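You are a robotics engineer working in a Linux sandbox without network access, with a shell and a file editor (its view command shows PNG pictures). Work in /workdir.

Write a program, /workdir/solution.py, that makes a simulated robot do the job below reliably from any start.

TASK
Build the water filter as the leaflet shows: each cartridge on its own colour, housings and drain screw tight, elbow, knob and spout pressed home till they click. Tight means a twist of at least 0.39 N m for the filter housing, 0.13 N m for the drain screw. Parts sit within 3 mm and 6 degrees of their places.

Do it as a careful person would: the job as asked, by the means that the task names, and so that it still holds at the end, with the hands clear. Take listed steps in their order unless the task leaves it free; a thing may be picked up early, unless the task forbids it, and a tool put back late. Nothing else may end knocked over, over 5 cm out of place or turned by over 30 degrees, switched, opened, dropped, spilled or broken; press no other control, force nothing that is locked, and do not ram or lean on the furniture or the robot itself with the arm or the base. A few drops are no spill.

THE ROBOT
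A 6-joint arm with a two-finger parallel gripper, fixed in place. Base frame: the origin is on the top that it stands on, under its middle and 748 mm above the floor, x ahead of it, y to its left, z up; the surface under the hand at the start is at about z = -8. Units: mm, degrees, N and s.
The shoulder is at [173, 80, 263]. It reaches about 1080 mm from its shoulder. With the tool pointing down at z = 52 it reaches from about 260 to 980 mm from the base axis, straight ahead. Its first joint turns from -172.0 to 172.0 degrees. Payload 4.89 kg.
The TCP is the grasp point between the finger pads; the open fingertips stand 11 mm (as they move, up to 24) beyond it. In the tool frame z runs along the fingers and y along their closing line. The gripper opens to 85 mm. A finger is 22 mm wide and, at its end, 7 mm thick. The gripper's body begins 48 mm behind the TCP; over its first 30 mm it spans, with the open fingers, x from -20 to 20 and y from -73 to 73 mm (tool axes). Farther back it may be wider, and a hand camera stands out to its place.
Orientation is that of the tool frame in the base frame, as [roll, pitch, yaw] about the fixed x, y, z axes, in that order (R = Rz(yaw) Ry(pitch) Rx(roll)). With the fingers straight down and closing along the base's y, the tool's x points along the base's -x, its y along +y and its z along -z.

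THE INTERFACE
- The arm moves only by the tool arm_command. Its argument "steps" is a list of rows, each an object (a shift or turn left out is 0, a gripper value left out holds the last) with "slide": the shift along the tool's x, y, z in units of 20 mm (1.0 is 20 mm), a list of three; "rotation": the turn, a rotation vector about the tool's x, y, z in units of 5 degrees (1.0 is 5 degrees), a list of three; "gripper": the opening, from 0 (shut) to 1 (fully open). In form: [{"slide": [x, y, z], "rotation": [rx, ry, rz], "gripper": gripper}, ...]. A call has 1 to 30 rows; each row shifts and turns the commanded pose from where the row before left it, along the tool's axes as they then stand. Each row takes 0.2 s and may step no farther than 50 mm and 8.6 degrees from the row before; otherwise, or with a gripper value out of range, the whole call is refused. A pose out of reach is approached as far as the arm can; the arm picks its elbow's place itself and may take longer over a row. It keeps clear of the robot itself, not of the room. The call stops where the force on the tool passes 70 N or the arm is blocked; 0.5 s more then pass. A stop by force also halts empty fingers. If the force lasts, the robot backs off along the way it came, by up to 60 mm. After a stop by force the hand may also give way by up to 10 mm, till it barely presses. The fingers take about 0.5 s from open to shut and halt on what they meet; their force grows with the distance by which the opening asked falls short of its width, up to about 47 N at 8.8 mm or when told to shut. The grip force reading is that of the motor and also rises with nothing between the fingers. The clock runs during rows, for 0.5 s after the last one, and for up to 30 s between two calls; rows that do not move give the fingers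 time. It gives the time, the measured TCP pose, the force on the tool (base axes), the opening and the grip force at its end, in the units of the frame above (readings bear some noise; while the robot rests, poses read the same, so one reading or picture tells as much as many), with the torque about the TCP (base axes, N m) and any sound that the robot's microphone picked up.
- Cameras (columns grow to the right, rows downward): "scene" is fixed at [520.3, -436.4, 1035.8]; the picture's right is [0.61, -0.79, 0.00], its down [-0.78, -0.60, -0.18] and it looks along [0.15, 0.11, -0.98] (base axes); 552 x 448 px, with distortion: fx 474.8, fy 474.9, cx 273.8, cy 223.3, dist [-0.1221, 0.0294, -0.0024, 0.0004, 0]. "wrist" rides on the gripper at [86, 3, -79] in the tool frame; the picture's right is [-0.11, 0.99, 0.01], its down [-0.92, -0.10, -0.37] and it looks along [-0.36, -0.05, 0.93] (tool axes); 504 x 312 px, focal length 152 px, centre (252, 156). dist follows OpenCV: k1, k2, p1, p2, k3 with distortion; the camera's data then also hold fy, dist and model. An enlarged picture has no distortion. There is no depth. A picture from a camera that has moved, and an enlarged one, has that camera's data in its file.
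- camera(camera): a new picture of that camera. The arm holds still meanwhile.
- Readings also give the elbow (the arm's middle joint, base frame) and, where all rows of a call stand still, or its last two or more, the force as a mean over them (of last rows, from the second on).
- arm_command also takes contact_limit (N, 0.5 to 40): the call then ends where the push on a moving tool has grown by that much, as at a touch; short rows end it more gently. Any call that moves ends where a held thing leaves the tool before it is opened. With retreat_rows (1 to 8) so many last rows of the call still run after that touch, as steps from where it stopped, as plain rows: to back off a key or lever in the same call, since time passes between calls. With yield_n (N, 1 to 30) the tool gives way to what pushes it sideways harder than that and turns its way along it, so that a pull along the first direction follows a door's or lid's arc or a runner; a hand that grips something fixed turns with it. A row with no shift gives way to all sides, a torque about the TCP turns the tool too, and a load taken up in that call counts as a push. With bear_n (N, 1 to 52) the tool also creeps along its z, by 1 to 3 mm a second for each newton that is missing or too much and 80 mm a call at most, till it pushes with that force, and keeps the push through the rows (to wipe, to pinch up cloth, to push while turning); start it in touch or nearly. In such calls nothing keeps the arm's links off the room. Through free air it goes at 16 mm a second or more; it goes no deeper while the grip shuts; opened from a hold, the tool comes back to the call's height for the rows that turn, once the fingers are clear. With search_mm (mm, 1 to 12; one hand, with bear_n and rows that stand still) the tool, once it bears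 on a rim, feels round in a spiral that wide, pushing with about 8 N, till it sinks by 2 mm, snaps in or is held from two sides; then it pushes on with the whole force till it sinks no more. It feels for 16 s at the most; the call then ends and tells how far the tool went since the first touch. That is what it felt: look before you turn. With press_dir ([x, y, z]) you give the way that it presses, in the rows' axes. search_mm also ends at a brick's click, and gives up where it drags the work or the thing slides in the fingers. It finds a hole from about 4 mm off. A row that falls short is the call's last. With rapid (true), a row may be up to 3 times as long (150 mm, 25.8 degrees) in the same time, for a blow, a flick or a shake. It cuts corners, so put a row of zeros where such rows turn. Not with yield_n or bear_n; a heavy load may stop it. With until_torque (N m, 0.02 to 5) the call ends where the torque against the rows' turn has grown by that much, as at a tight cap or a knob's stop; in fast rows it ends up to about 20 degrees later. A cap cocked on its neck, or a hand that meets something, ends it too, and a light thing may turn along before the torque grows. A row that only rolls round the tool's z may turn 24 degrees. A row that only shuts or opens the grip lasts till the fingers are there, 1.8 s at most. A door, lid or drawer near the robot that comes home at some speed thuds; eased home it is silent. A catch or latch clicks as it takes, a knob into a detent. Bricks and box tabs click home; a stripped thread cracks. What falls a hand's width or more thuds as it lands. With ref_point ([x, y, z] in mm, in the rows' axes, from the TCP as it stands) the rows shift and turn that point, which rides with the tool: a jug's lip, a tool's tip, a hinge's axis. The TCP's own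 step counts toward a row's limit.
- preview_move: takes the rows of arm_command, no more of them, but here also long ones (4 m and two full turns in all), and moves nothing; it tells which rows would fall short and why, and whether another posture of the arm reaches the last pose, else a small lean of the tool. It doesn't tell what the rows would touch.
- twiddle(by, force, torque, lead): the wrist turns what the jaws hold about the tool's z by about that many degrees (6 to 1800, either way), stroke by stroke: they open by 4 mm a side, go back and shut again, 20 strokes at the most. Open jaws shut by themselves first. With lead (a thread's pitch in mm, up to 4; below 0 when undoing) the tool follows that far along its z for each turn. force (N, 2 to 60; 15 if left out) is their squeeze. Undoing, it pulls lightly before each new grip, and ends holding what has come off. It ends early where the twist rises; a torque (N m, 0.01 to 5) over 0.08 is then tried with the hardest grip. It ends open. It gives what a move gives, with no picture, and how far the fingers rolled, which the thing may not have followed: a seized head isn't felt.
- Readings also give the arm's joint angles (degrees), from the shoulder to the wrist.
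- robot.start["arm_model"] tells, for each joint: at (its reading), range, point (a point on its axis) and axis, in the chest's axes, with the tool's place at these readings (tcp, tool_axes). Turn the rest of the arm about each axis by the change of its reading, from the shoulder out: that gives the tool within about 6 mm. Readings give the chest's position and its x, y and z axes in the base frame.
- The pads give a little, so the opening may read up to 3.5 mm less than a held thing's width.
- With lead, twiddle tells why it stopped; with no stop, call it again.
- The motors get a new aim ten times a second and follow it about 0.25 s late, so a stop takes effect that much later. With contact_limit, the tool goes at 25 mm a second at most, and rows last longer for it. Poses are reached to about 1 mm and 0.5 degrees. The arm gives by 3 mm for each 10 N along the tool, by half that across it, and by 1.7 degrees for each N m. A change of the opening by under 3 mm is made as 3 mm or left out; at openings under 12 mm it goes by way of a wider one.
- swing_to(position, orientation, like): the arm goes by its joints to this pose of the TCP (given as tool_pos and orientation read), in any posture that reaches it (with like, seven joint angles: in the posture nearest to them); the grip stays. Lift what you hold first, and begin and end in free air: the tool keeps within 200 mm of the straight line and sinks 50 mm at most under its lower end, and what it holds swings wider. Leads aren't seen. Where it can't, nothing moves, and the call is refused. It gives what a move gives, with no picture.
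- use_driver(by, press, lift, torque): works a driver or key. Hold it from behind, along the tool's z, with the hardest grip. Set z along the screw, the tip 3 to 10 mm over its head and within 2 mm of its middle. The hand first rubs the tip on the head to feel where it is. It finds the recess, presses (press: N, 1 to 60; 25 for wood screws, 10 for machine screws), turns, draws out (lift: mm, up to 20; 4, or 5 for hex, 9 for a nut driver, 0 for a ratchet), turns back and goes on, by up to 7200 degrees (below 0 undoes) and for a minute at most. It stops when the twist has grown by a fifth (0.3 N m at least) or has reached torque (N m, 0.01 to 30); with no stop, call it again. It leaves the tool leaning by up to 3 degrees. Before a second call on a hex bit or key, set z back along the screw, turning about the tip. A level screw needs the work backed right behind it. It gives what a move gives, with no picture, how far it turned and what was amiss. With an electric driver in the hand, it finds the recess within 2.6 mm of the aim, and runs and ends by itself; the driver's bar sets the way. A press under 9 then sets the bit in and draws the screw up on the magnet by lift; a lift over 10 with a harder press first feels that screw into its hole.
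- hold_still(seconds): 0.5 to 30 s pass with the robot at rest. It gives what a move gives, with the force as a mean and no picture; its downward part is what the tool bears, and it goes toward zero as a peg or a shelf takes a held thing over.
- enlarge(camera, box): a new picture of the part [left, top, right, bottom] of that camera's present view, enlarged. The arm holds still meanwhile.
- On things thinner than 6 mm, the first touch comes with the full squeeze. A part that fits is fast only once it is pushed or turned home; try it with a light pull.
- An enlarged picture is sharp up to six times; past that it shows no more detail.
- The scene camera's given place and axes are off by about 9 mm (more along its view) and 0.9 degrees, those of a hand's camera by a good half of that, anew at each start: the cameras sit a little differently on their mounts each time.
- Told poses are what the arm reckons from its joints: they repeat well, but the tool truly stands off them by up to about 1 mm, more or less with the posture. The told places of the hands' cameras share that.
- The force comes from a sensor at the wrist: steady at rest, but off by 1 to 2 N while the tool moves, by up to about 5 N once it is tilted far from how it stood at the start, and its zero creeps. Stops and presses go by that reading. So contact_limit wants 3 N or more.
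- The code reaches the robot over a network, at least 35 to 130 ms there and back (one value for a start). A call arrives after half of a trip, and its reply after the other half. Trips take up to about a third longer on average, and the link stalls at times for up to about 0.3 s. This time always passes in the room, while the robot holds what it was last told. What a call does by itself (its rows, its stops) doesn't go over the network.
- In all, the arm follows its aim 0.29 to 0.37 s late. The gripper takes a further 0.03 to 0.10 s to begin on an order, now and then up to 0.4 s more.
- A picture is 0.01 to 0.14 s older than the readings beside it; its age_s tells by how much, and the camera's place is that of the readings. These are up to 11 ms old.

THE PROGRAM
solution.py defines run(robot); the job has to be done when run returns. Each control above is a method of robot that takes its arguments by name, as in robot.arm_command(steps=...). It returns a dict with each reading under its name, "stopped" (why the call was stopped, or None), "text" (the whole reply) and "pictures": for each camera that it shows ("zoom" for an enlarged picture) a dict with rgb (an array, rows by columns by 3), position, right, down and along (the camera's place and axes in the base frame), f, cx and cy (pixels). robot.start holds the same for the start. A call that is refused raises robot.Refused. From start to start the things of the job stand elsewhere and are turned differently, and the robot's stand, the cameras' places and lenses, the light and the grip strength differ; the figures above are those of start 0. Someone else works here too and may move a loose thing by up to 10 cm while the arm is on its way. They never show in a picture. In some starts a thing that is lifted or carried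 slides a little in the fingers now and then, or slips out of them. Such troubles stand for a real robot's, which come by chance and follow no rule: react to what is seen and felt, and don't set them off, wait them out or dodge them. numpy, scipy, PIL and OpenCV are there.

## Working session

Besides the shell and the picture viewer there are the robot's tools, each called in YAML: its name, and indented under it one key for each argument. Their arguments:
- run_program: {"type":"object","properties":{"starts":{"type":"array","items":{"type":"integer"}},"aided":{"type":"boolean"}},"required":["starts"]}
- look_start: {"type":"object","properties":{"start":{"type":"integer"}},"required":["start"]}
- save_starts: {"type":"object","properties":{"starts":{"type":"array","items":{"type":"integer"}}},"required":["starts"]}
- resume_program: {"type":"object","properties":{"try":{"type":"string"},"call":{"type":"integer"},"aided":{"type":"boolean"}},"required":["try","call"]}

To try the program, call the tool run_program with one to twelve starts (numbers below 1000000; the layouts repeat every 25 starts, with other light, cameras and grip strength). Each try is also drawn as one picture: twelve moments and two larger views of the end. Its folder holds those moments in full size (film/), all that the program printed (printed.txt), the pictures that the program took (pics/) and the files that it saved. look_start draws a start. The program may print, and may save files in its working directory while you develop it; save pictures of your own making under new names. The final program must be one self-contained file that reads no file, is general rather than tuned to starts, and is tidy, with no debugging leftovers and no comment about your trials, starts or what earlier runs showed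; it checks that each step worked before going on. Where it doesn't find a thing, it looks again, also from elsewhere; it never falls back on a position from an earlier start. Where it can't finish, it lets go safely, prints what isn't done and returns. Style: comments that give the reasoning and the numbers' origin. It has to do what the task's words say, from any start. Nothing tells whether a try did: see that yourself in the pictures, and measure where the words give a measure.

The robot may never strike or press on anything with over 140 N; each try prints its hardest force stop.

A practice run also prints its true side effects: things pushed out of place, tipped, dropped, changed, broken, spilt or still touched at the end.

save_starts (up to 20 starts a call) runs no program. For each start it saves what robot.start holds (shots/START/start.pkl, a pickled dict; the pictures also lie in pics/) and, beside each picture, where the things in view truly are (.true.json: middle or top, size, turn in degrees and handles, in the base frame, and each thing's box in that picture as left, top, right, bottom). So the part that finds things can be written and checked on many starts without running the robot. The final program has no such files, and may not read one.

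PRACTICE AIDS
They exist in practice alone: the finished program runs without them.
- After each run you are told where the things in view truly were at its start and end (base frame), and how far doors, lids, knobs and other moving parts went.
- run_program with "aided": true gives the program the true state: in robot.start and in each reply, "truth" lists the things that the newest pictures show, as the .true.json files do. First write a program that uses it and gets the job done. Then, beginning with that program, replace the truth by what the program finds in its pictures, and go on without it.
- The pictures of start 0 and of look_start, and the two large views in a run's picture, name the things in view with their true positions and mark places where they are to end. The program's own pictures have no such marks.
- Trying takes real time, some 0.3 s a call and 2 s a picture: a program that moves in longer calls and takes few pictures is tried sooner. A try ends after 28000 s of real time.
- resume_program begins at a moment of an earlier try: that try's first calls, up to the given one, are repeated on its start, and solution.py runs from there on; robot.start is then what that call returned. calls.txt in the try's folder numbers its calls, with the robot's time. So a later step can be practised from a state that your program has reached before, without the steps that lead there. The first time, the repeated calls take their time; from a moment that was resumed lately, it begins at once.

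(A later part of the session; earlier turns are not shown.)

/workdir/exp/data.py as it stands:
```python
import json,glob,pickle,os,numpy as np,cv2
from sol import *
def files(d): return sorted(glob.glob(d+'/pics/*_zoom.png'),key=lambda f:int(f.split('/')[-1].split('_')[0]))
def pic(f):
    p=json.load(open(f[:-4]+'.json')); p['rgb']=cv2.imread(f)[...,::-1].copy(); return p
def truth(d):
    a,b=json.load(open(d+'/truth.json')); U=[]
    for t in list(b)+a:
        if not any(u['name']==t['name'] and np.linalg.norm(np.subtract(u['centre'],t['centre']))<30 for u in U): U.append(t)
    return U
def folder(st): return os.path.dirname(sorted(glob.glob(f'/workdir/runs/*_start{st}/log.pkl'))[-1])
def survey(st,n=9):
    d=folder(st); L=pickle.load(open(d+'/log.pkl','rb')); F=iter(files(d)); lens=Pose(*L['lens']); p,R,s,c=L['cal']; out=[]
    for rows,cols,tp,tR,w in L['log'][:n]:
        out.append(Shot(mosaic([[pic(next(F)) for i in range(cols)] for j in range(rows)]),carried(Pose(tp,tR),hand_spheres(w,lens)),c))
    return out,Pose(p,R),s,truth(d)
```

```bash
            arm.shift(-400 * UP, contact_limit=4)
            part.pose = arm.pose @ self.bench.hold
            self.let_go(part, arm.opening + RELEASE)
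        arm.follow(self.planner.rise(arm.aim, self.body(), 280) + [FULL_OPENING])


def run(robot):
    fitter = Fitter(robot)
    try:
        fitter.survey()
        left = fitter.build()
        print('Not done: ' + ', '.join(left) if left else 'The water filter is built.')
    except Trouble as trouble:
        print(f'Nothing is done: {trouble}')
    fitter.stand_back()
EOF
python3 - <<'EOF'
from ed import *
sub('b','''def tool_axes(''','''class Blocked(Trouble):
    """The hand met something where there was thought to be room."""


def tool_axes(''')
sub('b','''    def follow(self, goals''','''    def trim(self):
        """Have the next move make up for most of the arm's miss; the rest is chance, and doesn't repeat."""
        self.aim = self.aim.toward(self.pose, 0.6)

    def follow(self, goals''')
sub('e',"whether it has clicked or is tight\n","whether it has clicked or is tight\n        self.proud = np.inf  # how far it stands above where it is when home\n")
sub('h',"            raise Trouble(arm.stopped)","            raise (Trouble if 'left the tool' in arm.stopped else Blocked)(arm.stopped)")
cut('g',"    def hemmed_in(self","    def way_to_unload",'''    def pick_cost(self, part, more=()):
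        """The cost of just getting hold of the part, perhaps with more solids in the way."""
        grasps = self.grasps(part, part.pose, part.kind.grips) if part.pose else ()
        picks = self.picks(part, part.pose or Pose(), grasps, self.bench.obstacles(part) + list(more))
        return next(map(cost_of, picks), np.inf)

    def hemmed_in(self, part):
        """Whether the part will be much harder to get at once the housings stand on the base."""
        housings = [rod.placed(Pose(self.bench.on_base(at, HOUSING.home)), part.scale)
                    for at in BOSSES for rod in HOUSING.rods]
        return (min(rod.distance(part.middle) for rod in housings) < 150
                and self.pick_cost(part, housings) > self.pick_cost(part) + 2 * DETOUR)

''')
s=open('exp/dev.py').read()
s=s.replace("'hold_now', 'sight_seat'","'sight_hold', 'sight_base', 'install'").replace("tool=P(s.arm.pose),","tool=P(s.arm.pose), held=b.held and b.parts.index(b.held), hold=P(b.hold),")
open('exp/dev.py','w').write(s)
sub('exp/rp.py',"f.held,f.hold=b.parts[x['held']],P(x['hold'])","b.held,b.hold=b.parts[x['held']],P(x['hold'])\n        b.place_walls()")
cut('exp/t7.py',"def setup","if __name__",'''import sol; sol.note=lambda *a:0
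def setup(st):
    b=pickle.load(open('tmp/bench%s.pkl'%st,'rb')); start=pickle.load(open('shots/%d/start.pkl'%(st%25),'rb'))
    for p in b.parts: p.kind=[k for k,_ in KIT if k.name==p.kind.name][0]
    f=Fitter(types.SimpleNamespace(start=start)); f.bench=f.planner.bench=b
    b.discs=[CARTRIDGES[int(at[0]/76)+1] for at in BOSSES]; b.centre=b.base.p; b.held=None; b.walls=[]; b.place_walls()
    return f
desc=lambda t:'%.0f/%.0f'%(wrap(heading(t.y)+90-heading(t.p)-180),np.degrees(np.arcsin(t.x[2])))
def dry(f):
    b=f.bench; out=[]; t0=time.time(); T=[t0]
    def transfer(part,m):
        g,goal=m.grasp,m.goal; line='|%s %s>%s c%.0f/%.0f'%(part.kind.name.split()[-1][:4],desc(g.tool),desc(goal@g.hold.inverse()),g.cost,m.cost)
        try: f.planner.route(g.tool.shifted(20*UP),goal.shifted((20+part.scale*(part.kind.entry-part.kind.rest))*UP)@g.hold.inverse(),f.planner.body(g.width,g.hold@part.shape.skin),Obstacles(b.obstacles(part)))
        except Trouble: line+=' NOROUTE'
        part.pose=goal
        if not f.over_seat(part,goal): line+=' (table)'
        if time.time()-T[0]>4: line+=' %.0fs'%(time.time()-T[0])
        T[0]=time.time()
        if m.cost>25 or line.count(' ')>2 or part.kind in (ELBOW,): out.append(line)
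    def locate(part):
        part.seated=part.fast=part.at is not None and f.sits(part); part.proud=0
        if part.seated: part.pose=b.seat(part,part.kind.home)
    def recover(part,t): raise SystemExit(part.kind.name+' FAIL '+str(t))
    f.transfer,f.locate,f.recover=transfer,locate,recover
    try: out.append(str(f.build()))
    except SystemExit as e: out.append(str(e))
    return ' '.join(out)+' total %.0fs'%(time.time()-t0)
def one(st): return '%d: '%st+dry(setup(st))
''')
EOF
export OMP_NUM_THREADS=1 OPENBLAS_NUM_THREADS=1; python3 build.py exp/dev.py && python3 exp/t7.py
```

```text
multiprocessing.pool.RemoteTraceback: 
"""
Traceback (most recent call last):
  File "/workdir/exp/t7.py", line 32, in one
    def one(st): return '%d: '%st+dry(setup(st))
                                      ~~~~~^^^^
  File "/workdir/exp/t7.py", line 7, in setup
    b=pickle.load(open('tmp/bench%s.pkl'%st,'rb')); start=pickle.load(open('shots/%d/start.pkl'%(st%25),'rb'))
                  ~~~~^^^^^^^^^^^^^^^^^^^^^^^^^^^
FileNotFoundError: [Errno 2] No such file or directory: 'tmp/bench0.pkl'
"""

The above exception was the direct cause of the following exception:

Traceback (most recent call last):
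  File "/workdir/exp/t7.py", line 36, in <module>
    for l in Pool(2).imap(one,[int(a) for a in sys.argv[1:]] or STARTS): print(l,flush=True)
             ~~~~~~~~~~~~^^^^^^^^^^^^^^^^^^^^^^^^^^^^^^^^^^^^^^^^^^^^^^
FileNotFoundError: [Errno 2] No such file or directory: 'tmp/bench0.pkl'
```

```bash
cd /workdir && export OMP_NUM_THREADS=1 OPENBLAS_NUM_THREADS=1; python3 exp/t7.py 200 201 202 203 206 207 2>&1 | tail -20
```

```text
200: |ring -21/0>-17/-0 c2/7 5s |elbo 106/-10>-48/38 c7/36 |elbo 42/-10>74/-10 c2/7 |spou 34/-40>-103/-44 c8/34 [] total 33s
201: |ring -14/0>-9/0 c5/9 5s |hous -156/30>-18/-60 c30/32 |elbo -28/-20>-23/-20 c8/79 (table) 8s |elbo -23/40>-44/-50 c12/45 |elbo 53/-20>-28/-20 c6/11 [] total 38s
202: |ring 5/0>-6/0 c3/8 6s |ring -10/0>-8/0 c6/10 4s |knob -11/0>-28/-0 c3/6 (table) |elbo -134/30>-31/-60 c14/47 |elbo 65/-20>-8/-20 c6/11 [] total 31s
203: |ring -37/0>-11/-0 c7/12 4s |elbo 1/-30>-35/-30 c11/88 (table) |elbo -34/50>-73/-40 c13/51 |elbo -156/-10>-102/-10 c6/38 |elbo -11/20>53/20 c3/7 [] total 33s
206: |ring -0/0>-12/0 c5/10 5s |elbo -94/-20>-22/-20 c8/81 (table) 6s |elbo -22/30>-45/-60 c13/46 |elbo 52/-20>-20/-20 c6/11 [] total 36s
207: |ring -31/0>-12/0 c3/8 5s |hous 39/0>-14/-0 c3/42 (table) 4s |elbo -2/-20>-15/-20 c8/81 (table) |elbo -15/-40>-61/50 c12/47 |elbo 34/30>-37/30 c7/11 [] total 35s
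```

```bash
cd /workdir && (for i in $(seq 1 400); do echo $(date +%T) $(free -m | awk '/Mem/{print $3}') $(cat /sys/fs/cgroup/memory.current 2>/dev/null) $(ps -eo rss,comm | awk '/python/{printf "%d ", $1/1024}'); sleep 15; done > tmp/mem.txt 2>&1 &)
```

```text
(no output)
```

run_program:
  starts: [202,203,204,205,206,207,208,209]
  aided: true

```text
start 202: the program crashed; ended at 1425 s after 1079 calls; force stops 0; side effects: none; picture: runs/020_start202/film.png
truly, at the start (base frame, mm): filter base middle [689.0, -343.0, 18.0], turned -36.0 degrees; seal ring middle [552.0, -420.0, 9.0], turned -39.0 degrees; core tube middle [802.0, -713.0, 53.0], turned 78.0 degrees; sediment cartridge middle [533.0, -253.0, 41.0], turned -103.0 degrees; seal ring middle [629.0, -468.0, 9.0], turned 134.0 degrees; core tube middle [847.0, -655.0, 53.0], turned -171.0 degrees; carbon cartridge middle [519.0, -117.0, 41.0], turned 155.0 degrees; seal ring middle [708.0, -531.0, 9.0], turned 122.0 degrees; core tube middle [893.0, -597.0, 53.0], turned -96.0 degrees; resin cartridge middle [346.0, -390.0, 41.0], turned -105.0 degrees; filter housing middle [411.0, -157.0, 23.0], turned -81.0 degrees; filter housing middle [659.0, -138.0, 23.0], turned 127.0 degrees; filter housing middle [602.0, -4.0, 23.0], turned 18.0 degrees; inlet elbow middle [595.0, -568.0, 1.0], turned -88.0 degrees; drain screw middle [872.0, -339.0, 6.0], turned 165.0 degrees; flow knob middle [836.0, -450.0, 7.0], turned 51.0 degrees
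truly, at the end (base frame, mm): filter base middle [317.0, -394.0, 18.0], turned -72.0 degrees; seal ring middle [343.0, -386.0, 27.0], turned -136.0 degrees; core tube middle [316.0, -301.0, 81.0], turned 49.0 degrees; sediment cartridge middle [315.0, -301.0, 85.0], turned -118.0 degrees; seal ring middle [371.0, -471.0, 27.0], turned 113.0 degrees; core tube middle [479.0, -376.0, 16.0], turned -65.0 degrees; carbon cartridge middle [444.0, -386.0, 28.0], turned 76.0 degrees; seal ring middle [315.0, -301.0, 27.0], turned 104.0 degrees; resin cartridge middle [372.0, -471.0, 85.0], turned -75.0 degrees; filter housing middle [411.0, -157.0, 23.0], turned -81.0 degrees; filter housing middle [659.0, -138.0, 23.0], turned 127.0 degrees; filter housing middle [371.0, -471.0, 104.0], turned -9.0 degrees; inlet elbow middle [595.0, -568.0, 1.0], turned -88.0 degrees; drain screw middle [872.0, -339.0, 6.0], turned 165.0 degrees; flow knob middle [363.0, -600.0, 7.0], turned -132.0 degrees; filter spout middle [934.0, -510.0, 73.0], turned 97.0 degrees
 -0.5  1.6] 3.7 TRUE[ 115.3 -148.    78.3] tilt 0
1262 #857   rival 0.16 0.26 [-5.6 14.6 -0. ]
1262 #857   match housing 2 0.26 [-4.6 15.2  0.4] 0.4 TRUE[  27.3 -115.1   79.5] tilt 0
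housing: it is nowhere to be seen
1291 #903   rival 0.24 0.37 [ 6.3  3.5 -3.4]
1291 #903   match housing 2 0.37 [ 5.6  7.  -1.1] 1.0 TRUE[ 13.6 -83.   46.6] tilt 0
1296 #908   rival 0.19 0.25 [-6.4  0.2  1.2]
1296 #908   match housing 2 0.25 [-8.8  1.1  0.3] 1.1 TRUE[141.5 132.6  -1.3] tilt 90
1301 #912   match housing 2 0.27 [-1.6  1.   4.6] 0.6 TRUE[ 97.1 141.8 -40.2] tilt 90
housing: it is nowhere to be seen
1330 #958   rival 0.26 0.36 [ 9.4  2.6 -5.3]
1330 #958   match housing 2 0.36 [ 8.2  6.  -1.4] 1.2 TRUE[ 13.6 -83.   46.8] tilt 0
1336 #962   rival 0.18 0.24 [-1.9  7.2  1.5]
1336 #962   match housing 2 0.24 [-3.2  9.1 -1. ] 0.5 TRUE[-5.7 11.3 46.4] tilt 0
1342 #966   match housing 2 0.24 [-0.6  2.   1.3] 1.9 TRUE[ 96.5 141.5 -36.9] tilt 90
housing: it is nowhere to be seen
1371 #1012   rival 0.23 0.35 [ 4.6  4.5 -1.7]
1371 #1012   match housing 2 0.35 [ 4.6  7.9 -1.1] 1.0 TRUE[ 13.7 -83.3  47.6] tilt 0
1377 #1018   match housing 2 0.13 [-0.7 -4.1  1.4] 1.0 TRUE[  85.5 -155.5   79.4] tilt 0
1382 #1022   match housing 2 0.25 [-0.3  1.   2.4] 0.5 TRUE[ 93.2 145.1 -38.1] tilt 90
housing: it is nowhere to be seen
1409 #1068   match housing 2 0.25 [1.1 2.1 0.8] 2.4 TRUE[ 26.2 -79.1  44.6] tilt 0
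1416 #1073   rival 0.28 0.35 [-3.8  7.5 -2.8]
1416 #1073   match housing 2 0.35 [-4.3  7.5 -0.2] 0.5 TRUE[ 97.4 138.8 -35.5] tilt 90
1421 #1078   match housing 2 0.17 [-1.  -0.7  0.4] 3.1 TRUE[154.2 163.1  -1.5] tilt 90
housing: it is nowhere to be seen
Not done: housing, housing, housing, drain screw, elbow, knob, spout
1425 #1079 END cpu 188
Traceback (most recent call last):
  File "solution.py", line 2166, in run
    _pk.dump(dict(log=log, states=states, lens=(s.camera.lens.p, s.camera.lens.R), cal=(s.bench.base.p, s.bench.base.R, s.bench.scale, s.camera.correction)), open('log.pkl', 'wb'))
    ~~~~~~~~^^^^^^^^^^^^^^^^^^^^^^^^^^^^^^^^^^^^^^^^^^^^^^^^^^^^^^^^^^^^^^^^^^^^^^^^^^^^^^^^^^^^^^^^^^^^^^^^^^^^^^^^^^^^^^^^^^^^^^^^^^^^^^^^^^^^^^^^^^^^^^^^^^^^^^^^^^^^^^^^^^^^^^^^
_pickle.PicklingError: Can't pickle <class '<run_path>.Move'>: import of module '<run_path>' failed

start 203: the program crashed; ended at 1408 s after 781 calls; force stops 10, the hardest at 178 N; side effects: none; picture: runs/020_start203/film.png
truly, at the start (base frame, mm): filter base middle [689.0, -191.0, 23.0], turned 125.0 degrees; seal ring middle [476.0, -231.0, 12.0], turned 140.0 degrees; core tube middle [687.0, -531.0, 58.0], turned -8.0 degrees; sediment cartridge middle [440.0, -337.0, 46.0], turned -135.0 degrees; seal ring middle [522.0, -311.0, 12.0], turned -49.0 degrees; core tube middle [750.0, -492.0, 58.0], turned 141.0 degrees; carbon cartridge middle [560.0, 8.0, 46.0], turned -53.0 degrees; seal ring middle [567.0, -384.0, 12.0], turned -63.0 degrees; core tube middle [813.0, -452.0, 58.0], turned -99.0 degrees; resin cartridge middle [587.0, 64.0, 46.0], turned 154.0 degrees; filter housing middle [333.0, -313.0, 27.0], turned -4.0 degrees; filter housing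 middle [418.0, -120.0, 27.0], turned -51.0 degrees; filter housing middle [453.0, 90.0, 27.0], turned -30.0 degrees; inlet elbow middle [899.0, -515.0, 6.0], turned 61.0 degrees; drain screw middle [510.0, -438.0, 11.0], turned -41.0 degrees; flow knob middle [844.0, -521.0, 13.0], turned 141.0 degrees
truly, at the end (base frame, mm): filter base middle [690.0, -193.0, 23.0], turned 125.0 degrees; seal ring middle [616.0, -135.0, 32.0], turned -30.0 degrees; resin cartridge middle [617.0, -135.0, 90.0], turned 130.0 degrees; filter housing middle [616.0, -135.0, 100.0], turned -154.0 degrees; inlet elbow middle [899.0, -519.0, 6.0], turned 69.0 degrees; flow knob middle [844.0, -521.0, 13.0], turned 141.0 degrees; filter parts block middle [759.0, -436.0, 7.0], turned -58.0 degrees
 94 [526.7  13.    7.4]
1340 #737     STOP stopped in row 12: the force on the tool passed its limit at 70 N (the readings are from after the stop); the commanded pose is now the measured one
elbow: stopped in row 12: the force on the tool passed its limit at 70 N (the readings are from after the stop); the commanded pose is now the measured one
1343 #741   base 0.00 [0. 0. 0.] 0.00 [ 691.4 -192.2   -1.7]
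1352 #747   base sought 0.50 [ 0.2  0.2 -0. ] 0.16 [ 691.6 -192.    -1.7]
1362 #751   match spout 2 0.67 [ 0.1 -0.  -0.3] 0.5 
1370 #755   match knob 2 0.69 [-0.1 -0.4 -0.2] 0.4 TRUE[-0.9  0.  -1.1] tilt 0
1374 #758     STOP stopped in row 8: the force on the tool passed its limit at 83 N (the readings are from after the stop); the commanded pose is now the measured one
elbow: stopped in row 8: the force on the tool passed its limit at 83 N (the readings are from after the stop); the commanded pose is now the measured one
1377 #762   base 0.00 [0. 0. 0.] 0.00 [ 691.6 -192.    -1.7]
1384 #768   base sought 0.55 [-0.3 -0.   0. ] 0.08 [ 691.3 -192.    -1.7]
1396 #773   match spout 2 0.63 [-0.4 -0.   0. ] 0.4 
1401 #777   match knob 2 0.71 [-0.2  0.2  0.1] 0.7 TRUE[-0.6 -0.1 -1.2] tilt 0
1405 #780     STOP stopped in row 7: the force on the tool passed its limit at 80 N (the readings are from after the stop); the commanded pose is now the measured one
elbow: stopped in row 7: the force on the tool passed its limit at 80 N (the readings are from after the stop); the commanded pose is now the measured one
Not done: elbow, knob, spout
1408 #781     STOP stopped in row 10: the force on the tool passed its limit at 178 N (the readings are from after the stop); the commanded pose is now the measured one
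1408 #781 END cpu 155
Traceback (most recent call last):
  File "solution.py", line 2166, in run
    _pk.dump(dict(log=log, states=states, lens=(s.camera.lens.p, s.camera.lens.R), cal=(s.bench.base.p, s.bench.base.R, s.bench.scale, s.camera.correction)), open('log.pkl', 'wb'))
    ~~~~~~~~^^^^^^^^^^^^^^^^^^^^^^^^^^^^^^^^^^^^^^^^^^^^^^^^^^^^^^^^^^^^^^^^^^^^^^^^^^^^^^^^^^^^^^^^^^^^^^^^^^^^^^^^^^^^^^^^^^^^^^^^^^^^^^^^^^^^^^^^^^^^^^^^^^^^^^^^^^^^^^^^^^^^^^^^
_pickle.PicklingError: Can't pickle <class '<run_path>.Move'>: import of module '<run_path>' failed

start 204: the program crashed; ended at 977 s after 595 calls; force stops 0; side effects: none; picture: runs/020_start204/film.png
truly, at the start (base frame, mm): filter base middle [629.0, -283.0, 17.0], turned -48.0 degrees; seal ring middle [471.0, -328.0, 9.0], turned 165.0 degrees; core tube middle [749.0, -581.0, 52.0], turned 1.0 degrees; sediment cartridge middle [660.0, -155.0, 40.0], turned -103.0 degrees; seal ring middle [541.0, -396.0, 9.0], turned 143.0 degrees; core tube middle [802.0, -530.0, 52.0], turned 75.0 degrees; carbon cartridge middle [500.0, -493.0, 40.0], turned -16.0 degrees; seal ring middle [611.0, -454.0, 9.0], turned -54.0 degrees; core tube middle [854.0, -480.0, 52.0], turned 13.0 degrees; resin cartridge middle [780.0, -236.0, 40.0], turned 168.0 degrees; filter housing middle [271.0, -147.0, 22.0], turned -32.0 degrees; filter housing middle [338.0, -397.0, 22.0], turned 145.0 degrees; filter housing middle [513.0, 39.0, 22.0], turned -10.0 degrees; inlet elbow middle [925.0, -504.0, 1.0], turned -77.0 degrees; drain screw middle [704.0, -443.0, 6.0], turned 127.0 degrees; flow knob middle [650.0, -659.0, 8.0], turned -139.0 degrees
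truly, at the end (base frame, mm): filter base middle [603.0, -265.0, 17.0], turned -40.0 degrees; seal ring middle [553.0, -188.0, 26.0], turned -174.0 degrees; sediment cartridge middle [552.0, -187.0, 84.0], turned -99.0 degrees; seal ring middle [688.0, -301.0, 26.0], turned 167.0 degrees; carbon cartridge middle [621.0, -244.0, 84.0], turned 34.0 degrees; seal ring middle [620.0, -244.0, 26.0], turned -36.0 degrees; core tube middle [552.0, -188.0, 79.0], turned 51.0 degrees; resin cartridge middle [687.0, -301.0, 84.0], turned 168.0 degrees; filter housing middle [271.0, -147.0, 22.0], turned -32.0 degrees; filter housing middle [688.0, -301.0, 93.0], turned 153.0 degrees; filter housing middle [620.0, -244.0, 103.0], turned 155.0 degrees; inlet elbow middle [925.0, -504.0, 1.0], turned -77.0 degrees; drain screw middle [704.0, -443.0, 6.0], turned 127.0 degrees; flow knob middle [650.0, -659.0, 8.0], turned -139.0 degrees; filter spout middle [907.0, -400.0, 72.0], turned 89.0 degrees; seal rest middle [539.0, -392.0, -1.0], turned -42.0 degrees
   36.3]
878 #534   match housing 1 0.60 [ 0.6 -0.4  0.1] 0.1 TRUE[-1.4 -0.2 -1.2] tilt 0
884 #538   gripped 39.3 38.6 [0.4 1.3 0.3] 79.9
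884 #539   match housing 1 0.60 [ 1.  -0.   0.3] 0.9 TRUE[-2.4 -0.2 -1.5] tilt 0
housing: it doesn't come up
896 #549   match housing 2 0.47 [-1.1  0.6 -0.3] 0.7 TRUE[-1.3 -0.8 -1.2] tilt 0
896 #549   sits [-14.9  -7.8   3.9] lean 1.0 yaw 0.0
896 #549   plan az -88 tilt 0 -> az 150 tilt 0 cost 3 7 [ 638.  -259.3   36.3]
908 #552   match housing 1 0.59 [-1.4 -1.2  0.1] 0.4 TRUE[ 0.1  0.4 -1.3] tilt 0
914 #556   gripped 38.4 38.6 [5.5 0.6 0. ] 79.8
914 #557   match housing 1 0.53 [ 0.  -1.7  0.2] 1.4 TRUE[ 0.   2.1 -1.5] tilt 0
housing: it doesn't come up
926 #567   rival 0.42 0.55 [-1.   3.  -0.5]
926 #567   match housing 2 0.55 [-0.7  2.9 -0.6] 0.9 TRUE[ 0.2 -0.7 -0.8] tilt 0
926 #567   sits [-17.8  -9.9   3.5] lean 0.4 yaw 0.0
926 #567   plan az 90 tilt 20 -> az 150 tilt 20 cost 3 7 [ 638.  -259.3   36.3]
935 #569   match housing 1 0.63 [0.7 0.3 0.1] 0.3 TRUE[-0.6 -1.  -0.9] tilt 0
942 #573   gripped 38.7 38.6 [0.1 1.5 0.1] 80.0
942 #574   match housing 1 0.63 [-0.2  0.   0.1] 0.3 TRUE[-0.3 -1.  -1. ] tilt 0
housing: it doesn't come up
953 #584   match housing 2 0.55 [-0.8 -1.4  0.1] 0.6 TRUE[ 0.6  0.9 -0.9] tilt 0
953 #584   sits [-17.6 -10.6   3.7] lean 0.4 yaw 0.0
953 #584   plan az -65 tilt 10 -> az 150 tilt 10 cost 3 7 [ 638.  -259.3   36.3]
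964 #587   match housing 1 0.63 [ 1.3 -0.8  0.1] 0.6 TRUE[-0.7  1.8 -1.1] tilt 0
971 #591   gripped 39.3 38.6 [0.3 1.2 0. ] 80.9
971 #592   match housing 1 0.55 [0.  0.  0.1] 0.3 TRUE[-0.7  1.7 -1.1] tilt 0
housing: it doesn't come up
Not done: housing, housing, drain screw, elbow, knob, spout
977 #595     HEARD thud
977 #595 END cpu 128
Traceback (most recent call last):
  File "solution.py", line 2166, in run
    _pk.dump(dict(log=log, states=states, lens=(s.camera.lens.p, s.camera.lens.R), cal=(s.bench.base.p, s.bench.base.R, s.bench.scale, s.camera.correction)), open('log.pkl', 'wb'))
    ~~~~~~~~^^^^^^^^^^^^^^^^^^^^^^^^^^^^^^^^^^^^^^^^^^^^^^^^^^^^^^^^^^^^^^^^^^^^^^^^^^^^^^^^^^^^^^^^^^^^^^^^^^^^^^^^^^^^^^^^^^^^^^^^^^^^^^^^^^^^^^^^^^^^^^^^^^^^^^^^^^^^^^^^^^^^^^^^
_pickle.PicklingError: Can't pickle <class '<run_path>.Move'>: import of module '<run_path>' failed

start 205: the program crashed; ended at 845 s after 519 calls; force stops 0; side effects: none; picture: runs/020_start205/film.png
truly, at the start (base frame, mm): filter base middle [661.0, -167.0, 21.0], turned -38.0 degrees; seal ring middle [524.0, -261.0, 13.0], turned 133.0 degrees; core tube middle [825.0, -447.0, 53.0], turned 62.0 degrees; sediment cartridge middle [473.0, -319.0, 42.0], turned -72.0 degrees; seal ring middle [604.0, -314.0, 13.0], turned -30.0 degrees; core tube middle [869.0, -394.0, 53.0], turned -6.0 degrees; carbon cartridge middle [439.0, -90.0, 42.0], turned 26.0 degrees; seal ring middle [678.0, -363.0, 13.0], turned 123.0 degrees; core tube middle [912.0, -342.0, 53.0], turned 39.0 degrees; resin cartridge middle [651.0, -22.0, 42.0], turned -99.0 degrees; filter housing middle [495.0, -13.0, 25.0], turned -128.0 degrees; filter housing middle [430.0, 122.0, 25.0], turned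 105.0 degrees; filter housing middle [348.0, -251.0, 25.0], turned -132.0 degrees; inlet elbow middle [843.0, -230.0, 5.0], turned 100.0 degrees; drain screw middle [796.0, -131.0, 10.0], turned -18.0 degrees; flow knob middle [983.0, -367.0, 12.0], turned -151.0 degrees
truly, at the end (base frame, mm): filter base middle [660.0, -168.0, 21.0], turned -38.0 degrees; seal ring middle [611.0, -96.0, 29.0], turned 178.0 degrees; sediment cartridge middle [611.0, -97.0, 83.0], turned -51.0 degrees; seal ring middle [742.0, -200.0, 29.0], turned -32.0 degrees; carbon cartridge middle [676.0, -148.0, 83.0], turned 34.0 degrees; seal ring middle [676.0, -148.0, 29.0], turned 128.0 degrees; resin cartridge middle [741.0, -200.0, 83.0], turned -121.0 degrees; filter housing middle [676.0, -148.0, 92.0], turned -130.0 degrees; filter housing middle [741.0, -199.0, 92.0], turned -77.0 degrees; filter housing middle [611.0, -97.0, 92.0], turned -129.0 degrees; inlet elbow middle [843.0, -230.0, 5.0], turned 100.0 degrees; drain screw middle [745.0, -104.0, 9.0], turned 63.0 degrees; flow knob middle [983.0, -367.0, 12.0], turned -151.0 degrees; filter spout middle [953.0, -262.0, 72.0], turned 95.0 degrees; water filter leaflet middle [861.0, -13.0, 131.0], turned -38.0 degrees; seal rest middle [603.0, -312.0, 4.0], turned -37.0 degrees
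screw 2 0.75 [-0.2  0.1  0.1] 1.2 TRUE[-0.1  1.2  0.1] tilt 90
784 #473   sits [ 68.6 146.3 -38.9] lean 89.6 yaw 0.0
drain screw: no way to grip it
790 #478   match drain screw 2 0.69 [ 0.  -0.2 -0.1] 1.0 TRUE[-0.1  1.3  0.1] tilt 90
790 #478   sits [ 68.7 146.2 -39. ] lean 90.6 yaw 0.0
drain screw: no way to grip it
796 #483   match drain screw 2 0.74 [ 0.   0.  -0.3] 0.7 TRUE[-0.1  1.3  0.4] tilt 90
796 #483   sits [ 68.7 146.2 -39.2] lean 89.9 yaw 0.0
drain screw: no way to grip it
803 #488   match drain screw 2 0.69 [0.3 0.2 0.1] 1.8 TRUE[-0.4  1.1  0.3] tilt 90
803 #488   sits [ 68.9 146.6 -39.2] lean 91.1 yaw 0.0
drain screw: no way to grip it
809 #493   match drain screw 2 0.71 [-0.2 -0.2 -0. ] 1.2 TRUE[-0.2  1.3  0.4] tilt 90
809 #493   sits [ 68.8 146.3 -39.2] lean 90.9 yaw 0.0
drain screw: no way to grip it
815 #498   match drain screw 2 0.65 [-0.1 -0.1  0.2] 0.6 TRUE[-0.1  1.4  0.2] tilt 90
815 #498   sits [ 68.8 146.2 -39. ] lean 90.6 yaw 0.0
drain screw: no way to grip it
822 #503   match drain screw 2 0.67 [ 0.  -0.   0.1] 0.4 TRUE[-0.2  1.4  0.1] tilt 90
822 #503   sits [ 68.8 146.2 -38.9] lean 90.6 yaw 0.0
drain screw: no way to grip it
828 #508   match drain screw 2 0.73 [ 0.   0.2 -0.1] 0.2 TRUE[-0.2  1.2  0.2] tilt 90
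828 #508   sits [ 68.7 146.3 -39. ] lean 90.7 yaw 0.0
drain screw: no way to grip it
834 #513   match drain screw 2 0.71 [ 0.2 -0.  -0.3] 0.3 TRUE[-0.3  1.3  0.5] tilt 90
834 #513   sits [ 68.9 146.4 -39.3] lean 90.8 yaw 0.0
drain screw: no way to grip it
841 #518   match drain screw 2 0.66 [-0.2  0.   0.5] 1.0 TRUE[-0.2  1.2  0. ] tilt 90
841 #518   sits [ 68.7 146.3 -38.8] lean 89.9 yaw 0.0
drain screw: no way to grip it
Not done: drain screw, elbow, knob, spout
844 #519 END cpu 81
Traceback (most recent call last):
  File "solution.py", line 2166, in run
    _pk.dump(dict(log=log, states=states, lens=(s.camera.lens.p, s.camera.lens.R), cal=(s.bench.base.p, s.bench.base.R, s.bench.scale, s.camera.correction)), open('log.pkl', 'wb'))
    ~~~~~~~~^^^^^^^^^^^^^^^^^^^^^^^^^^^^^^^^^^^^^^^^^^^^^^^^^^^^^^^^^^^^^^^^^^^^^^^^^^^^^^^^^^^^^^^^^^^^^^^^^^^^^^^^^^^^^^^^^^^^^^^^^^^^^^^^^^^^^^^^^^^^^^^^^^^^^^^^^^^^^^^^^^^^^^^^
_pickle.PicklingError: Can't pickle <class '<run_path>.Move'>: import of module '<run_path>' failed

start 206: the program crashed; ended at 1189 s after 729 calls; force stops 0; side effects: none; picture: runs/020_start206/film.png
truly, at the start (base frame, mm): filter base middle [659.0, -181.0, 18.0], turned -36.0 degrees; seal ring middle [554.0, -277.0, 8.0], turned 165.0 degrees; core tube middle [868.0, -564.0, 54.0], turned 113.0 degrees; sediment cartridge middle [539.0, -383.0, 41.0], turned 67.0 degrees; seal ring middle [636.0, -328.0, 8.0], turned 160.0 degrees; core tube middle [909.0, -503.0, 54.0], turned -80.0 degrees; carbon cartridge middle [661.0, 107.0, 41.0], turned -113.0 degrees; seal ring middle [717.0, -373.0, 8.0], turned 144.0 degrees; core tube middle [949.0, -442.0, 54.0], turned -14.0 degrees; resin cartridge middle [558.0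, 30.0, 42.0], turned -56.0 degrees; filter housing middle [380.0, -102.0, 23.0], turned -66.0 degrees; filter housing middle [501.0, -65.0, 23.0], turned 50.0 degrees; filter housing middle [737.0, -48.0, 23.0], turned 128.0 degrees; inlet elbow middle [823.0, -159.0, 2.0], turned -14.0 degrees; drain screw middle [456.0, -274.0, 7.0], turned -13.0 degrees; flow knob middle [784.0, -451.0, 8.0], turned -127.0 degrees
truly, at the end (base frame, mm): filter base middle [660.0, -182.0, 18.0], turned -36.0 degrees; seal ring middle [604.0, -107.0, 27.0], turned -179.0 degrees; sediment cartridge middle [603.0, -108.0, 86.0], turned 84.0 degrees; seal ring middle [749.0, -212.0, 27.0], turned 170.0 degrees; carbon cartridge middle [677.0, -159.0, 86.0], turned -141.0 degrees; seal ring middle [676.0, -159.0, 27.0], turned 143.0 degrees; resin cartridge middle [748.0, -211.0, 86.0], turned -68.0 degrees; filter housing middle [604.0, -107.0, 95.0], turned -62.0 degrees; filter housing middle [676.0, -160.0, 95.0], turned -62.0 degrees; filter housing middle [749.0, -212.0, 95.0], turned 58.0 degrees; inlet elbow middle [531.0, -146.0, 46.0], turned -36.0 degrees; drain screw middle [596.0, -194.0, 40.0], turned 47.0 degrees; flow knob middle [669.0, -246.0, 42.0], turned -126.0 degrees; filter spout middle [713.0, -308.0, 101.0], turned -39.0 degrees; seal rest middle [633.0, -329.0, -1.0], turned -30.0 degrees; filter parts block middle [894.0, -450.0, 3.0], turned -34.0 degrees
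1112 #678   match knob 1 0.75 [-0.2 -0.4 -0.1] 0.0 TRUE[ 0.3  1.8 -1.7] tilt 0
1121 #683   press 10 [ 669.  -247.5   82.9] [-0.4  1.4  9.3] 
1122 #684   press 25 [ 669.1 -247.5   82.7] [-2.1  2.2 24.5] 
1124 #685   press 40 [ 668.8 -247.5   82.6] [-0.4  2.9 38.9] 
1125 #686     HEARD snap
1125 #686   press 52 [ 668.4 -247.3   81.7] [-0.7  3.1 49.5] snap
1130 #690   match knob 1 0.70 [ 0.6 -0.2  0.1] 0.3 TRUE[-0.5  1.5 -0.6] tilt 0
1130 #690   sits [0.6 0.2 0.1] lean 0.3 yaw 0.0
1130 #690   proud 0.1
1130 #690 PART 15 spout 100.0
1130 #690   plan az 192 tilt -20 -> az 54 tilt -24 cost 5 11 [ 728.  -290.2   28.8]
1136 #692   match spout 1 0.67 [-0.1 -0.2 -0. ] 0.1 
1143 #696   gripped 10.0 10.0 [-0.3  1.7  0.4] 89.4
1143 #698   match spout 1 0.73 [0.7 0.2 0.1] 1.1 
1153 #703   in hand 0.72 0.77 aside 1.1 [-0.3  0.   1. ] [ 0.2 -0.8 -0. ]  
1153 #704   base 0.39 [-0.3  0.4  0. ] 0.04 [ 659.8 -182.8   -6.1]
1153 #705   guide 0.87 [-0.  -0.1 -0. ]
1156 #708   over [-0.5 -0.3 12.9]
1158 #709   down [-0.3 -0.3  9.1] [ 1.1  0.3 -1.2] stopped in row 5: the force on the tool 
1161 #711   searched [ 0.1 -0.  -0.4] [1.4 0.6 0.4]
1164 #714   match spout 1 0.67 [-0.6 -0.1  0.3] 0.9 
1164 #714   sits [ 0.4 -0.4  0.3] lean 0.9 yaw -0.2
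1164 #714   sits [ 0.4 -0.4  0.3] lean 0.9 yaw -0.2
1164 #714   proud 2.7
1172 #718   base 0.58 [ 0.2 -0.5 -0. ] 0.05 [ 660.  -183.4   -6.1]
1172 #719   rival 0.49 0.63 [-2.1 -2.4 -0.1]
1172 #719   match spout 1 0.63 [-2.1 -2.6 -0. ] 0.0 
1182 #724     HEARD snap
1182 #724   press 10 [ 730.4 -286.8  159.5] [ 4.4 14.1  8.8] snap
1187 #728   match spout 1 0.70 [ 0.1 -0.4 -5.7] 1.0 
1187 #728   sits [ 0.2 -0.1 -5.7] lean 1.0 yaw -3.3
1187 #728   proud -5.7
The water filter is built.
1189 #729 END cpu 88
Traceback (most recent call last):
  File "solution.py", line 2166, in run
    _pk.dump(dict(log=log, states=states, lens=(s.camera.lens.p, s.camera.lens.R), cal=(s.bench.base.p, s.bench.base.R, s.bench.scale, s.camera.correction)), open('log.pkl', 'wb'))
    ~~~~~~~~^^^^^^^^^^^^^^^^^^^^^^^^^^^^^^^^^^^^^^^^^^^^^^^^^^^^^^^^^^^^^^^^^^^^^^^^^^^^^^^^^^^^^^^^^^^^^^^^^^^^^^^^^^^^^^^^^^^^^^^^^^^^^^^^^^^^^^^^^^^^^^^^^^^^^^^^^^^^^^^^^^^^^^^^
_pickle.PicklingError: Can't pickle <class '<run_path>.Move'>: import of module '<run_path>' failed

start 207: the program crashed; ended at 220 s after 139 calls; force stops 0; side effects: none; picture: runs/020_start207/film.png
truly, at the start (base frame, mm): filter base middle [674.0, -119.0, 18.0], turned 130.0 degrees; seal ring middle [537.0, -217.0, 8.0], turned -76.0 degrees; core tube middle [801.0, -383.0, 53.0], turned 104.0 degrees; sediment cartridge middle [385.0, 22.0, 41.0], turned 37.0 degrees; seal ring middle [581.0, -295.0, 8.0], turned 133.0 degrees; core tube middle [849.0, -329.0, 53.0], turned -102.0 degrees; carbon cartridge middle [533.0, 87.0, 41.0], turned 120.0 degrees; seal ring middle [635.0, -366.0, 8.0], turned -67.0 degrees; core tube middle [897.0, -274.0, 53.0], turned -146.0 degrees; resin cartridge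 middle [369.0, -177.0, 41.0], turned -94.0 degrees; filter housing middle [266.0, -62.0, 22.0], turned -135.0 degrees; filter housing middle [464.0, -36.0, 23.0], turned -81.0 degrees; filter housing middle [538.0, 207.0, 23.0], turned 54.0 degrees; inlet elbow middle [980.0, -324.0, 2.0], turned -109.0 degrees; drain screw middle [915.0, -368.0, 7.0], turned -141.0 degrees; flow knob middle [729.0, -433.0, 8.0], turned 9.0 degrees
truly, at the end (base frame, mm): filter base middle [674.0, -119.0, 18.0], turned 130.0 degrees; seal ring middle [537.0, -217.0, 8.0], turned -76.0 degrees; core tube middle [801.0, -383.0, 53.0], turned 104.0 degrees; sediment cartridge middle [385.0, 22.0, 41.0], turned 37.0 degrees; seal ring middle [710.0, -205.0, 27.0], turned 165.0 degrees; core tube middle [849.0, -329.0, 53.0], turned -102.0 degrees; seal ring middle [635.0, -366.0, 8.0], turned -67.0 degrees; core tube middle [897.0, -274.0, 53.0], turned -146.0 degrees; resin cartridge middle [369.0, -177.0, 41.0], turned -94.0 degrees; filter housing middle [266.0, -62.0, 22.0], turned -135.0 degrees; filter housing middle [464.0, -36.0, 23.0], turned -81.0 degrees; filter housing middle [538.0, 207.0, 23.0], turned 54.0 degrees; inlet elbow middle [980.0, -324.0, 2.0], turned -109.0 degrees; drain screw middle [915.0, -368.0, 7.0], turned -141.0 degrees; flow knob middle [729.0, -433.0, 8.0], turned 9.0 degrees; filter spout middle [942.0, -191.0, 72.0], turned 94.0 degrees
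93   sits [ 13.2 140.  -37.2] lean 0.3 yaw 0.0
seal ring: no way to grip it
133 #98   match seal ring 2 0.97 [ 0.1 -0.  -0.2] 0.3 TRUE[-0.4  0.1 -0.5] tilt 0
133 #98   sits [ 13.1 139.9 -37.4] lean 0.5 yaw 0.0
seal ring: no way to grip it
143 #103   match seal ring 2 0.97 [-0.2 -0.  -0.2] 0.1 TRUE[-0.2  0.1 -0.3] tilt 0
143 #103   sits [ 13.2 140.1 -37.6] lean 0.6 yaw 0.0
seal ring: no way to grip it
153 #108   match seal ring 2 0.97 [ 0.1 -0.   0.2] 0.1 TRUE[-0.3  0.1 -0.5] tilt 0
153 #108   sits [ 13.1 140.  -37.4] lean 0.5 yaw 0.0
seal ring: no way to grip it
163 #113   match seal ring 2 0.96 [-0.   0.1 -0.1] 0.0 TRUE[-0.3  0.  -0.5] tilt 0
163 #113   sits [ 13.2 140.  -37.4] lean 0.5 yaw 0.0
seal ring: no way to grip it
173 #118   match seal ring 2 0.96 [ 0.1 -0.2 -0.1] 0.1 TRUE[-0.4  0.2 -0.3] tilt 0
173 #118   sits [ 13.  140.  -37.6] lean 0.6 yaw 0.0
seal ring: no way to grip it
182 #123   match seal ring 2 0.96 [0.  0.  0.1] 0.0 TRUE[-0.4  0.2 -0.5] tilt 0
182 #123   sits [ 13.  140.  -37.4] lean 0.6 yaw 0.0
seal ring: no way to grip it
192 #128   match seal ring 2 0.96 [0. 0. 0.] 0.0 TRUE[-0.4  0.1 -0.5] tilt 0
192 #128   sits [ 13.  139.9 -37.4] lean 0.6 yaw 0.0
seal ring: no way to grip it
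202 #133   match seal ring 2 0.97 [-0.   0.1  0.2] 0.2 TRUE[-0.4  0.1 -0.7] tilt 0
202 #133   sits [ 13.1 139.9 -37.2] lean 0.4 yaw 0.0
seal ring: no way to grip it
212 #138   match seal ring 2 0.96 [-0.1  0.  -0. ] 0.2 TRUE[-0.3  0.  -0.6] tilt 0
212 #138   sits [ 13.2 140.  -37.3] lean 0.4 yaw 0.0
seal ring: no way to grip it
Not done: seal ring, seal ring, core tube, core tube, core tube, white cartridge, black cartridge, orange cartridge, housing, housing, housing, drain screw, elbow, knob, spout
220 #139 END cpu 98
Traceback (most recent call last):
  File "solution.py", line 2166, in run
    _pk.dump(dict(log=log, states=states, lens=(s.camera.lens.p, s.camera.lens.R), cal=(s.bench.base.p, s.bench.base.R, s.bench.scale, s.camera.correction)), open('log.pkl', 'wb'))
    ~~~~~~~~^^^^^^^^^^^^^^^^^^^^^^^^^^^^^^^^^^^^^^^^^^^^^^^^^^^^^^^^^^^^^^^^^^^^^^^^^^^^^^^^^^^^^^^^^^^^^^^^^^^^^^^^^^^^^^^^^^^^^^^^^^^^^^^^^^^^^^^^^^^^^^^^^^^^^^^^^^^^^^^^^^^^^^^^
_pickle.PicklingError: Can't pickle <class '<run_path>.Move'>: import of module '<run_path>' failed

start 208: the program crashed; ended at 2318 s after 1476 calls; force stops 0; side effects: none; picture: runs/020_start208/film.png
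truly, at the start (base frame, mm): filter base middle [613.0, -139.0, 21.0], turned 158.0 degrees; seal ring middle [429.0, -210.0, 13.0], turned -30.0 degrees; core tube middle [847.0, -412.0, 52.0], turned -43.0 degrees; sediment cartridge middle [623.0, -6.0, 41.0], turned 23.0 degrees; seal ring middle [513.0, -259.0, 13.0], turned -43.0 degrees; core tube middle [890.0, -363.0, 52.0], turned 99.0 degrees; carbon cartridge middle [287.0, -305.0, 41.0], turned -134.0 degrees; seal ring middle [582.0, -310.0, 13.0], turned 144.0 degrees; core tube middle [933.0, -314.0, 52.0], turned 122.0 degrees; resin cartridge middle [442.0, -309.0, 41.0], turned 150.0 degrees; filter housing middle [414.0, -36.0, 25.0], turned -110.0 degrees; filter housing middle [342.0, 16.0, 25.0], turned 43.0 degrees; filter housing middle [518.0, 48.0, 25.0], turned -83.0 degrees; inlet elbow middle [686.0, -39.0, 6.0], turned 73.0 degrees; drain screw middle [778.0, -89.0, 11.0], turned -173.0 degrees; flow knob middle [627.0, -498.0, 12.0], turned 3.0 degrees
truly, at the end (base frame, mm): filter base middle [608.0, -138.0, 21.0], turned 158.0 degrees; seal ring middle [526.0, -131.0, 29.0], turned -29.0 degrees; sediment cartridge middle [672.0, -191.0, 81.0], turned -2.0 degrees; seal ring middle [672.0, -191.0, 29.0], turned -40.0 degrees; carbon cartridge middle [599.0, -161.0, 81.0], turned -88.0 degrees; seal ring middle [599.0, -160.0, 29.0], turned 148.0 degrees; resin cartridge middle [526.0, -131.0, 81.0], turned 179.0 degrees; filter housing middle [599.0, -161.0, 89.0], turned 169.0 degrees; filter housing middle [526.0, -131.0, 89.0], turned 173.0 degrees; filter housing middle [673.0, -191.0, 89.0], turned -96.0 degrees; inlet elbow middle [728.0, -141.0, 45.0], turned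 160.0 degrees; drain screw middle [661.0, -114.0, 40.0], turned -12.0 degrees; flow knob middle [587.0, -84.0, 41.0], turned -67.0 degrees; filter spout middle [1000.0, -259.0, 15.0], turned 37.0 degrees; water filter leaflet middle [861.0, 38.0, 123.0], turned -36.0 degrees; filter parts block middle [883.0, -314.0, 7.0], turned -41.0 degrees
pout 2 0.26 [ 0.7 -1.   0.4] 5.8 
spout: it is nowhere to be seen
1880 #1145   match spout 2 0.21 [ 2.6  1.8 -3.2] 0.6 
1888 #1149   match spout 2 0.30 [-0.5  1.6  2.3] 2.9 
1896 #1153   match spout 2 0.29 [ 3.9 -0.8 -3.1] 5.1 
spout: it is nowhere to be seen
1950 #1198   match spout 2 0.25 [ 2.   0.  -1.6] 1.4 
1956 #1202   rival 0.20 0.25 [14.9 -9.7 -1.9]
1956 #1202   match spout 2 0.25 [13.4 -6.5 -0.7] 0.7 
1964 #1207   match spout 2 0.29 [0.8 0.2 1.9] 0.6 
spout: it is nowhere to be seen
2019 #1252   match spout 2 0.27 [ 2.   1.2 -3. ] 0.7 
2028 #1257   rival 0.17 0.23 [-0.   2.4 10.2]
2028 #1257   match spout 2 0.23 [ 5.6 -2.1  2.5] 2.7 
2036 #1261   match spout 2 0.40 [-0.5 -2.2  0.5] 1.0 
spout: it is nowhere to be seen
2090 #1306   rival 0.24 0.30 [  8.3 -12.8  -2.8]
2090 #1306   match spout 2 0.30 [  9.1 -11.1  -0.5] 2.6 
2096 #1310   match spout 2 0.20 [ 1.1 -0.6  2.2] 1.5 
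2103 #1315   rival 0.14 0.27 [-1.  -0.4  0.9]
2103 #1315   match spout 2 0.27 [ 4.3 -2.8 -0.7] 0.3 
spout: it is nowhere to be seen
2158 #1360   match spout 2 0.25 [ 1.5 -0.2 -1.4] 1.3 
2164 #1364   match spout 2 0.31 [-0.7 -1.7  0.1] 1.0 
2172 #1368   match spout 2 0.23 [ 1.7 -1.7 -0.6] 6.7 
spout: it is nowhere to be seen
2228 #1413   match spout 2 0.26 [ 1.  -1.1 -1. ] 1.5 
2234 #1417   match spout 2 0.26 [ 0.3 -0.2 -0.7] 0.7 
2240 #1421   rival 0.26 0.32 [11.7  2.7  2.5]
2240 #1421   match spout 2 0.32 [11.   5.5  0.2] 0.8 
spout: it is nowhere to be seen
2297 #1467   rival 0.23 0.29 [-9.4  9.6 -4.5]
2297 #1467   match spout 2 0.29 [-11.5   7.9  -0.6] 2.1 
2305 #1471   match spout 2 0.27 [ 1.3  1.  -1.4] 2.7 
2314 #1475   match spout 2 0.24 [ 1.  -1.7 -0.6] 3.0 
spout: it is nowhere to be seen
Not done: spout
2318 #1476 END cpu 1847
Traceback (most recent call last):
  File "solution.py", line 2166, in run
    _pk.dump(dict(log=log, states=states, lens=(s.camera.lens.p, s.camera.lens.R), cal=(s.bench.base.p, s.bench.base.R, s.bench.scale, s.camera.correction)), open('log.pkl', 'wb'))
    ~~~~~~~~^^^^^^^^^^^^^^^^^^^^^^^^^^^^^^^^^^^^^^^^^^^^^^^^^^^^^^^^^^^^^^^^^^^^^^^^^^^^^^^^^^^^^^^^^^^^^^^^^^^^^^^^^^^^^^^^^^^^^^^^^^^^^^^^^^^^^^^^^^^^^^^^^^^^^^^^^^^^^^^^^^^^^^^^
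_pickle.PicklingError: Can't pickle <class '<run_path>.Move'>: import of module '<run_path>' failed

start 209: the program crashed; ended at 2639 s after 1383 calls; force stops 0; side effects: none; picture: runs/020_start209/film.png
truly, at the start (base frame, mm): filter base middle [636.0, -275.0, 14.0], turned -37.0 degrees; seal ring middle [485.0, -301.0, 6.0], turned -66.0 degrees; core tube middle [752.0, -521.0, 46.0], turned 13.0 degrees; sediment cartridge middle [529.0, -42.0, 35.0], turned 92.0 degrees; seal ring middle [530.0, -379.0, 6.0], turned -61.0 degrees; core tube middle [803.0, -477.0, 46.0], turned -171.0 degrees; carbon cartridge middle [656.0, -76.0, 35.0], turned -72.0 degrees; seal ring middle [584.0, -449.0, 6.0], turned -43.0 degrees; core tube middle [854.0, -434.0, 46.0], turned 112.0 degrees; resin cartridge middle [517.0, -152.0, 35.0], turned 13.0 degrees; filter housing middle [365.0, -195.0, 18.0], turned 163.0 degrees; filter housing middle [380.0, -26.0, 18.0], turned -81.0 degrees; filter housing middle [495.0, 70.0, 18.0], turned 141.0 degrees; inlet elbow middle [690.0, -507.0, -1.0], turned -126.0 degrees; drain screw middle [891.0, -484.0, 4.0], turned 166.0 degrees; flow knob middle [810.0, -277.0, 6.0], turned 141.0 degrees
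truly, at the end (base frame, mm): filter base middle [613.0, -238.0, 14.0], turned -57.0 degrees; seal ring middle [590.0, -157.0, 22.0], turned -66.0 degrees; sediment cartridge middle [589.0, -156.0, 76.0], turned 61.0 degrees; seal ring middle [678.0, -293.0, 22.0], turned -67.0 degrees; carbon cartridge middle [634.0, -225.0, 76.0], turned -106.0 degrees; seal ring middle [634.0, -225.0, 22.0], turned -30.0 degrees; resin cartridge middle [678.0, -293.0, 76.0], turned -11.0 degrees; filter housing middle [678.0, -293.0, 84.0], turned -143.0 degrees; filter housing middle [634.0, -224.0, 84.0], turned 108.0 degrees; filter housing middle [590.0, -156.0, 84.0], turned 16.0 degrees; inlet elbow middle [515.0, -165.0, 39.0], turned -58.0 degrees; drain screw middle [555.0, -227.0, 33.0], turned -8.0 degrees; flow knob middle [599.0, -296.0, 35.0], turned -147.0 degrees; filter spout middle [616.0, -363.0, 90.0], turned -58.0 degrees; seal rest middle [534.0, -375.0, -3.0], turned -56.0 degrees; filter parts block middle [804.0, -426.0, 0.0], turned -49.0 degrees
ean 0.2 yaw 0.0
2564 #1334   sits [ 0.2  0.7 -1.1] lean 0.2 yaw 0.0
2564 #1334   proud 1.1
2566 #1336   base 0.60 [-0.1 -0.   0. ] 0.02 [ 613.7 -235.2   -8.7]
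2566 #1337   match knob 1 0.72 [ 0.  -0.1 -0.1] 0.0 TRUE[ 0.  -0.1 -0.7] tilt 0
2575 #1342   press 10 [ 602.  -293.3   74.8] [ 0.6 -0.6  9.8] 
2576 #1343     HEARD snap
2576 #1343   press 25 [ 601.4 -293.4   73.5] [-0.1  1.8 23.2] snap
2581 #1347   match knob 1 0.75 [ 0.1  0.  -0.4] 0.1 TRUE[-1.1 -0.3 -0.2] tilt 0
2581 #1347   sits [ 0.   0.6 -0.4] lean 0.1 yaw 0.0
2581 #1347   proud -0.4
2581 #1347 PART 15 spout 100.0
2581 #1347   plan az 176 tilt -10 -> az 34 tilt -14 cost 3 9 [ 637.7 -348.3   23.1]
2587 #1349   match spout 1 0.58 [ 0.4 -0.5 -0. ] 0.1 
2595 #1353   gripped 9.2 9.1 [0.9 0.1 1.6] 41.1
2595 #1355   match spout 1 0.56 [ 0.4 -1.   0. ] 1.3 
2604 #1360   in hand 0.59 0.61 aside 2.1 [-1.   0.8  2.4] [-0.4 -1.1 -0.2]  
2604 #1361   base 0.43 [-0.3 -0.2  0. ] 0.01 [ 613.4 -235.4   -8.7]
2604 #1362   guide 0.76 [-0.1 -0.   0. ]
2608 #1365   over [-0.   0.2 11.9]
2610 #1366   down [ 0.3  0.1 -0.5] [ 0.8 -0.4  0.1] stopped in row 8: the force on the tool 
2614 #1369   match spout 1 0.75 [-0.1 -0.6  1.1] 0.9 
2614 #1369   sits [0.4 0.4 1.1] lean 0.9 yaw 0.5
2614 #1369   sits [0.4 0.4 1.1] lean 0.9 yaw 0.5
2614 #1369   proud 3.3
2622 #1372   base 0.58 [0.4 0.  0. ] 0.03 [ 613.7 -235.4   -8.7]
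2622 #1373   rival 0.49 0.70 [-4.6 -1.9 -0. ]
2622 #1373   match spout 1 0.70 [-4.  -2.7 -0. ] 0.0 
2631 #1378     HEARD snap
2631 #1378   press 10 [ 637.1 -349.4  144.8] [ 2.6 -0.2  8.3] snap
2636 #1382   match spout 1 0.61 [-0.1 -0.3  0.9] 0.5 
2636 #1382   sits [0.2 0.6 0.9] lean 0.5 yaw -1.4
2636 #1382   proud 0.9
The water filter is built.
2639 #1383 END cpu 181
Traceback (most recent call last):
  File "solution.py", line 2166, in run
    _pk.dump(dict(log=log, states=states, lens=(s.camera.lens.p, s.camera.lens.R), cal=(s.bench.base.p, s.bench.base.R, s.bench.scale, s.camera.correction)), open('log.pkl', 'wb'))
    ~~~~~~~~^^^^^^^^^^^^^^^^^^^^^^^^^^^^^^^^^^^^^^^^^^^^^^^^^^^^^^^^^^^^^^^^^^^^^^^^^^^^^^^^^^^^^^^^^^^^^^^^^^^^^^^^^^^^^^^^^^^^^^^^^^^^^^^^^^^^^^^^^^^^^^^^^^^^^^^^^^^^^^^^^^^^^^^^
_pickle.PicklingError: Can't pickle <class '<run_path>.Move'>: import of module '<run_path>' failed
```

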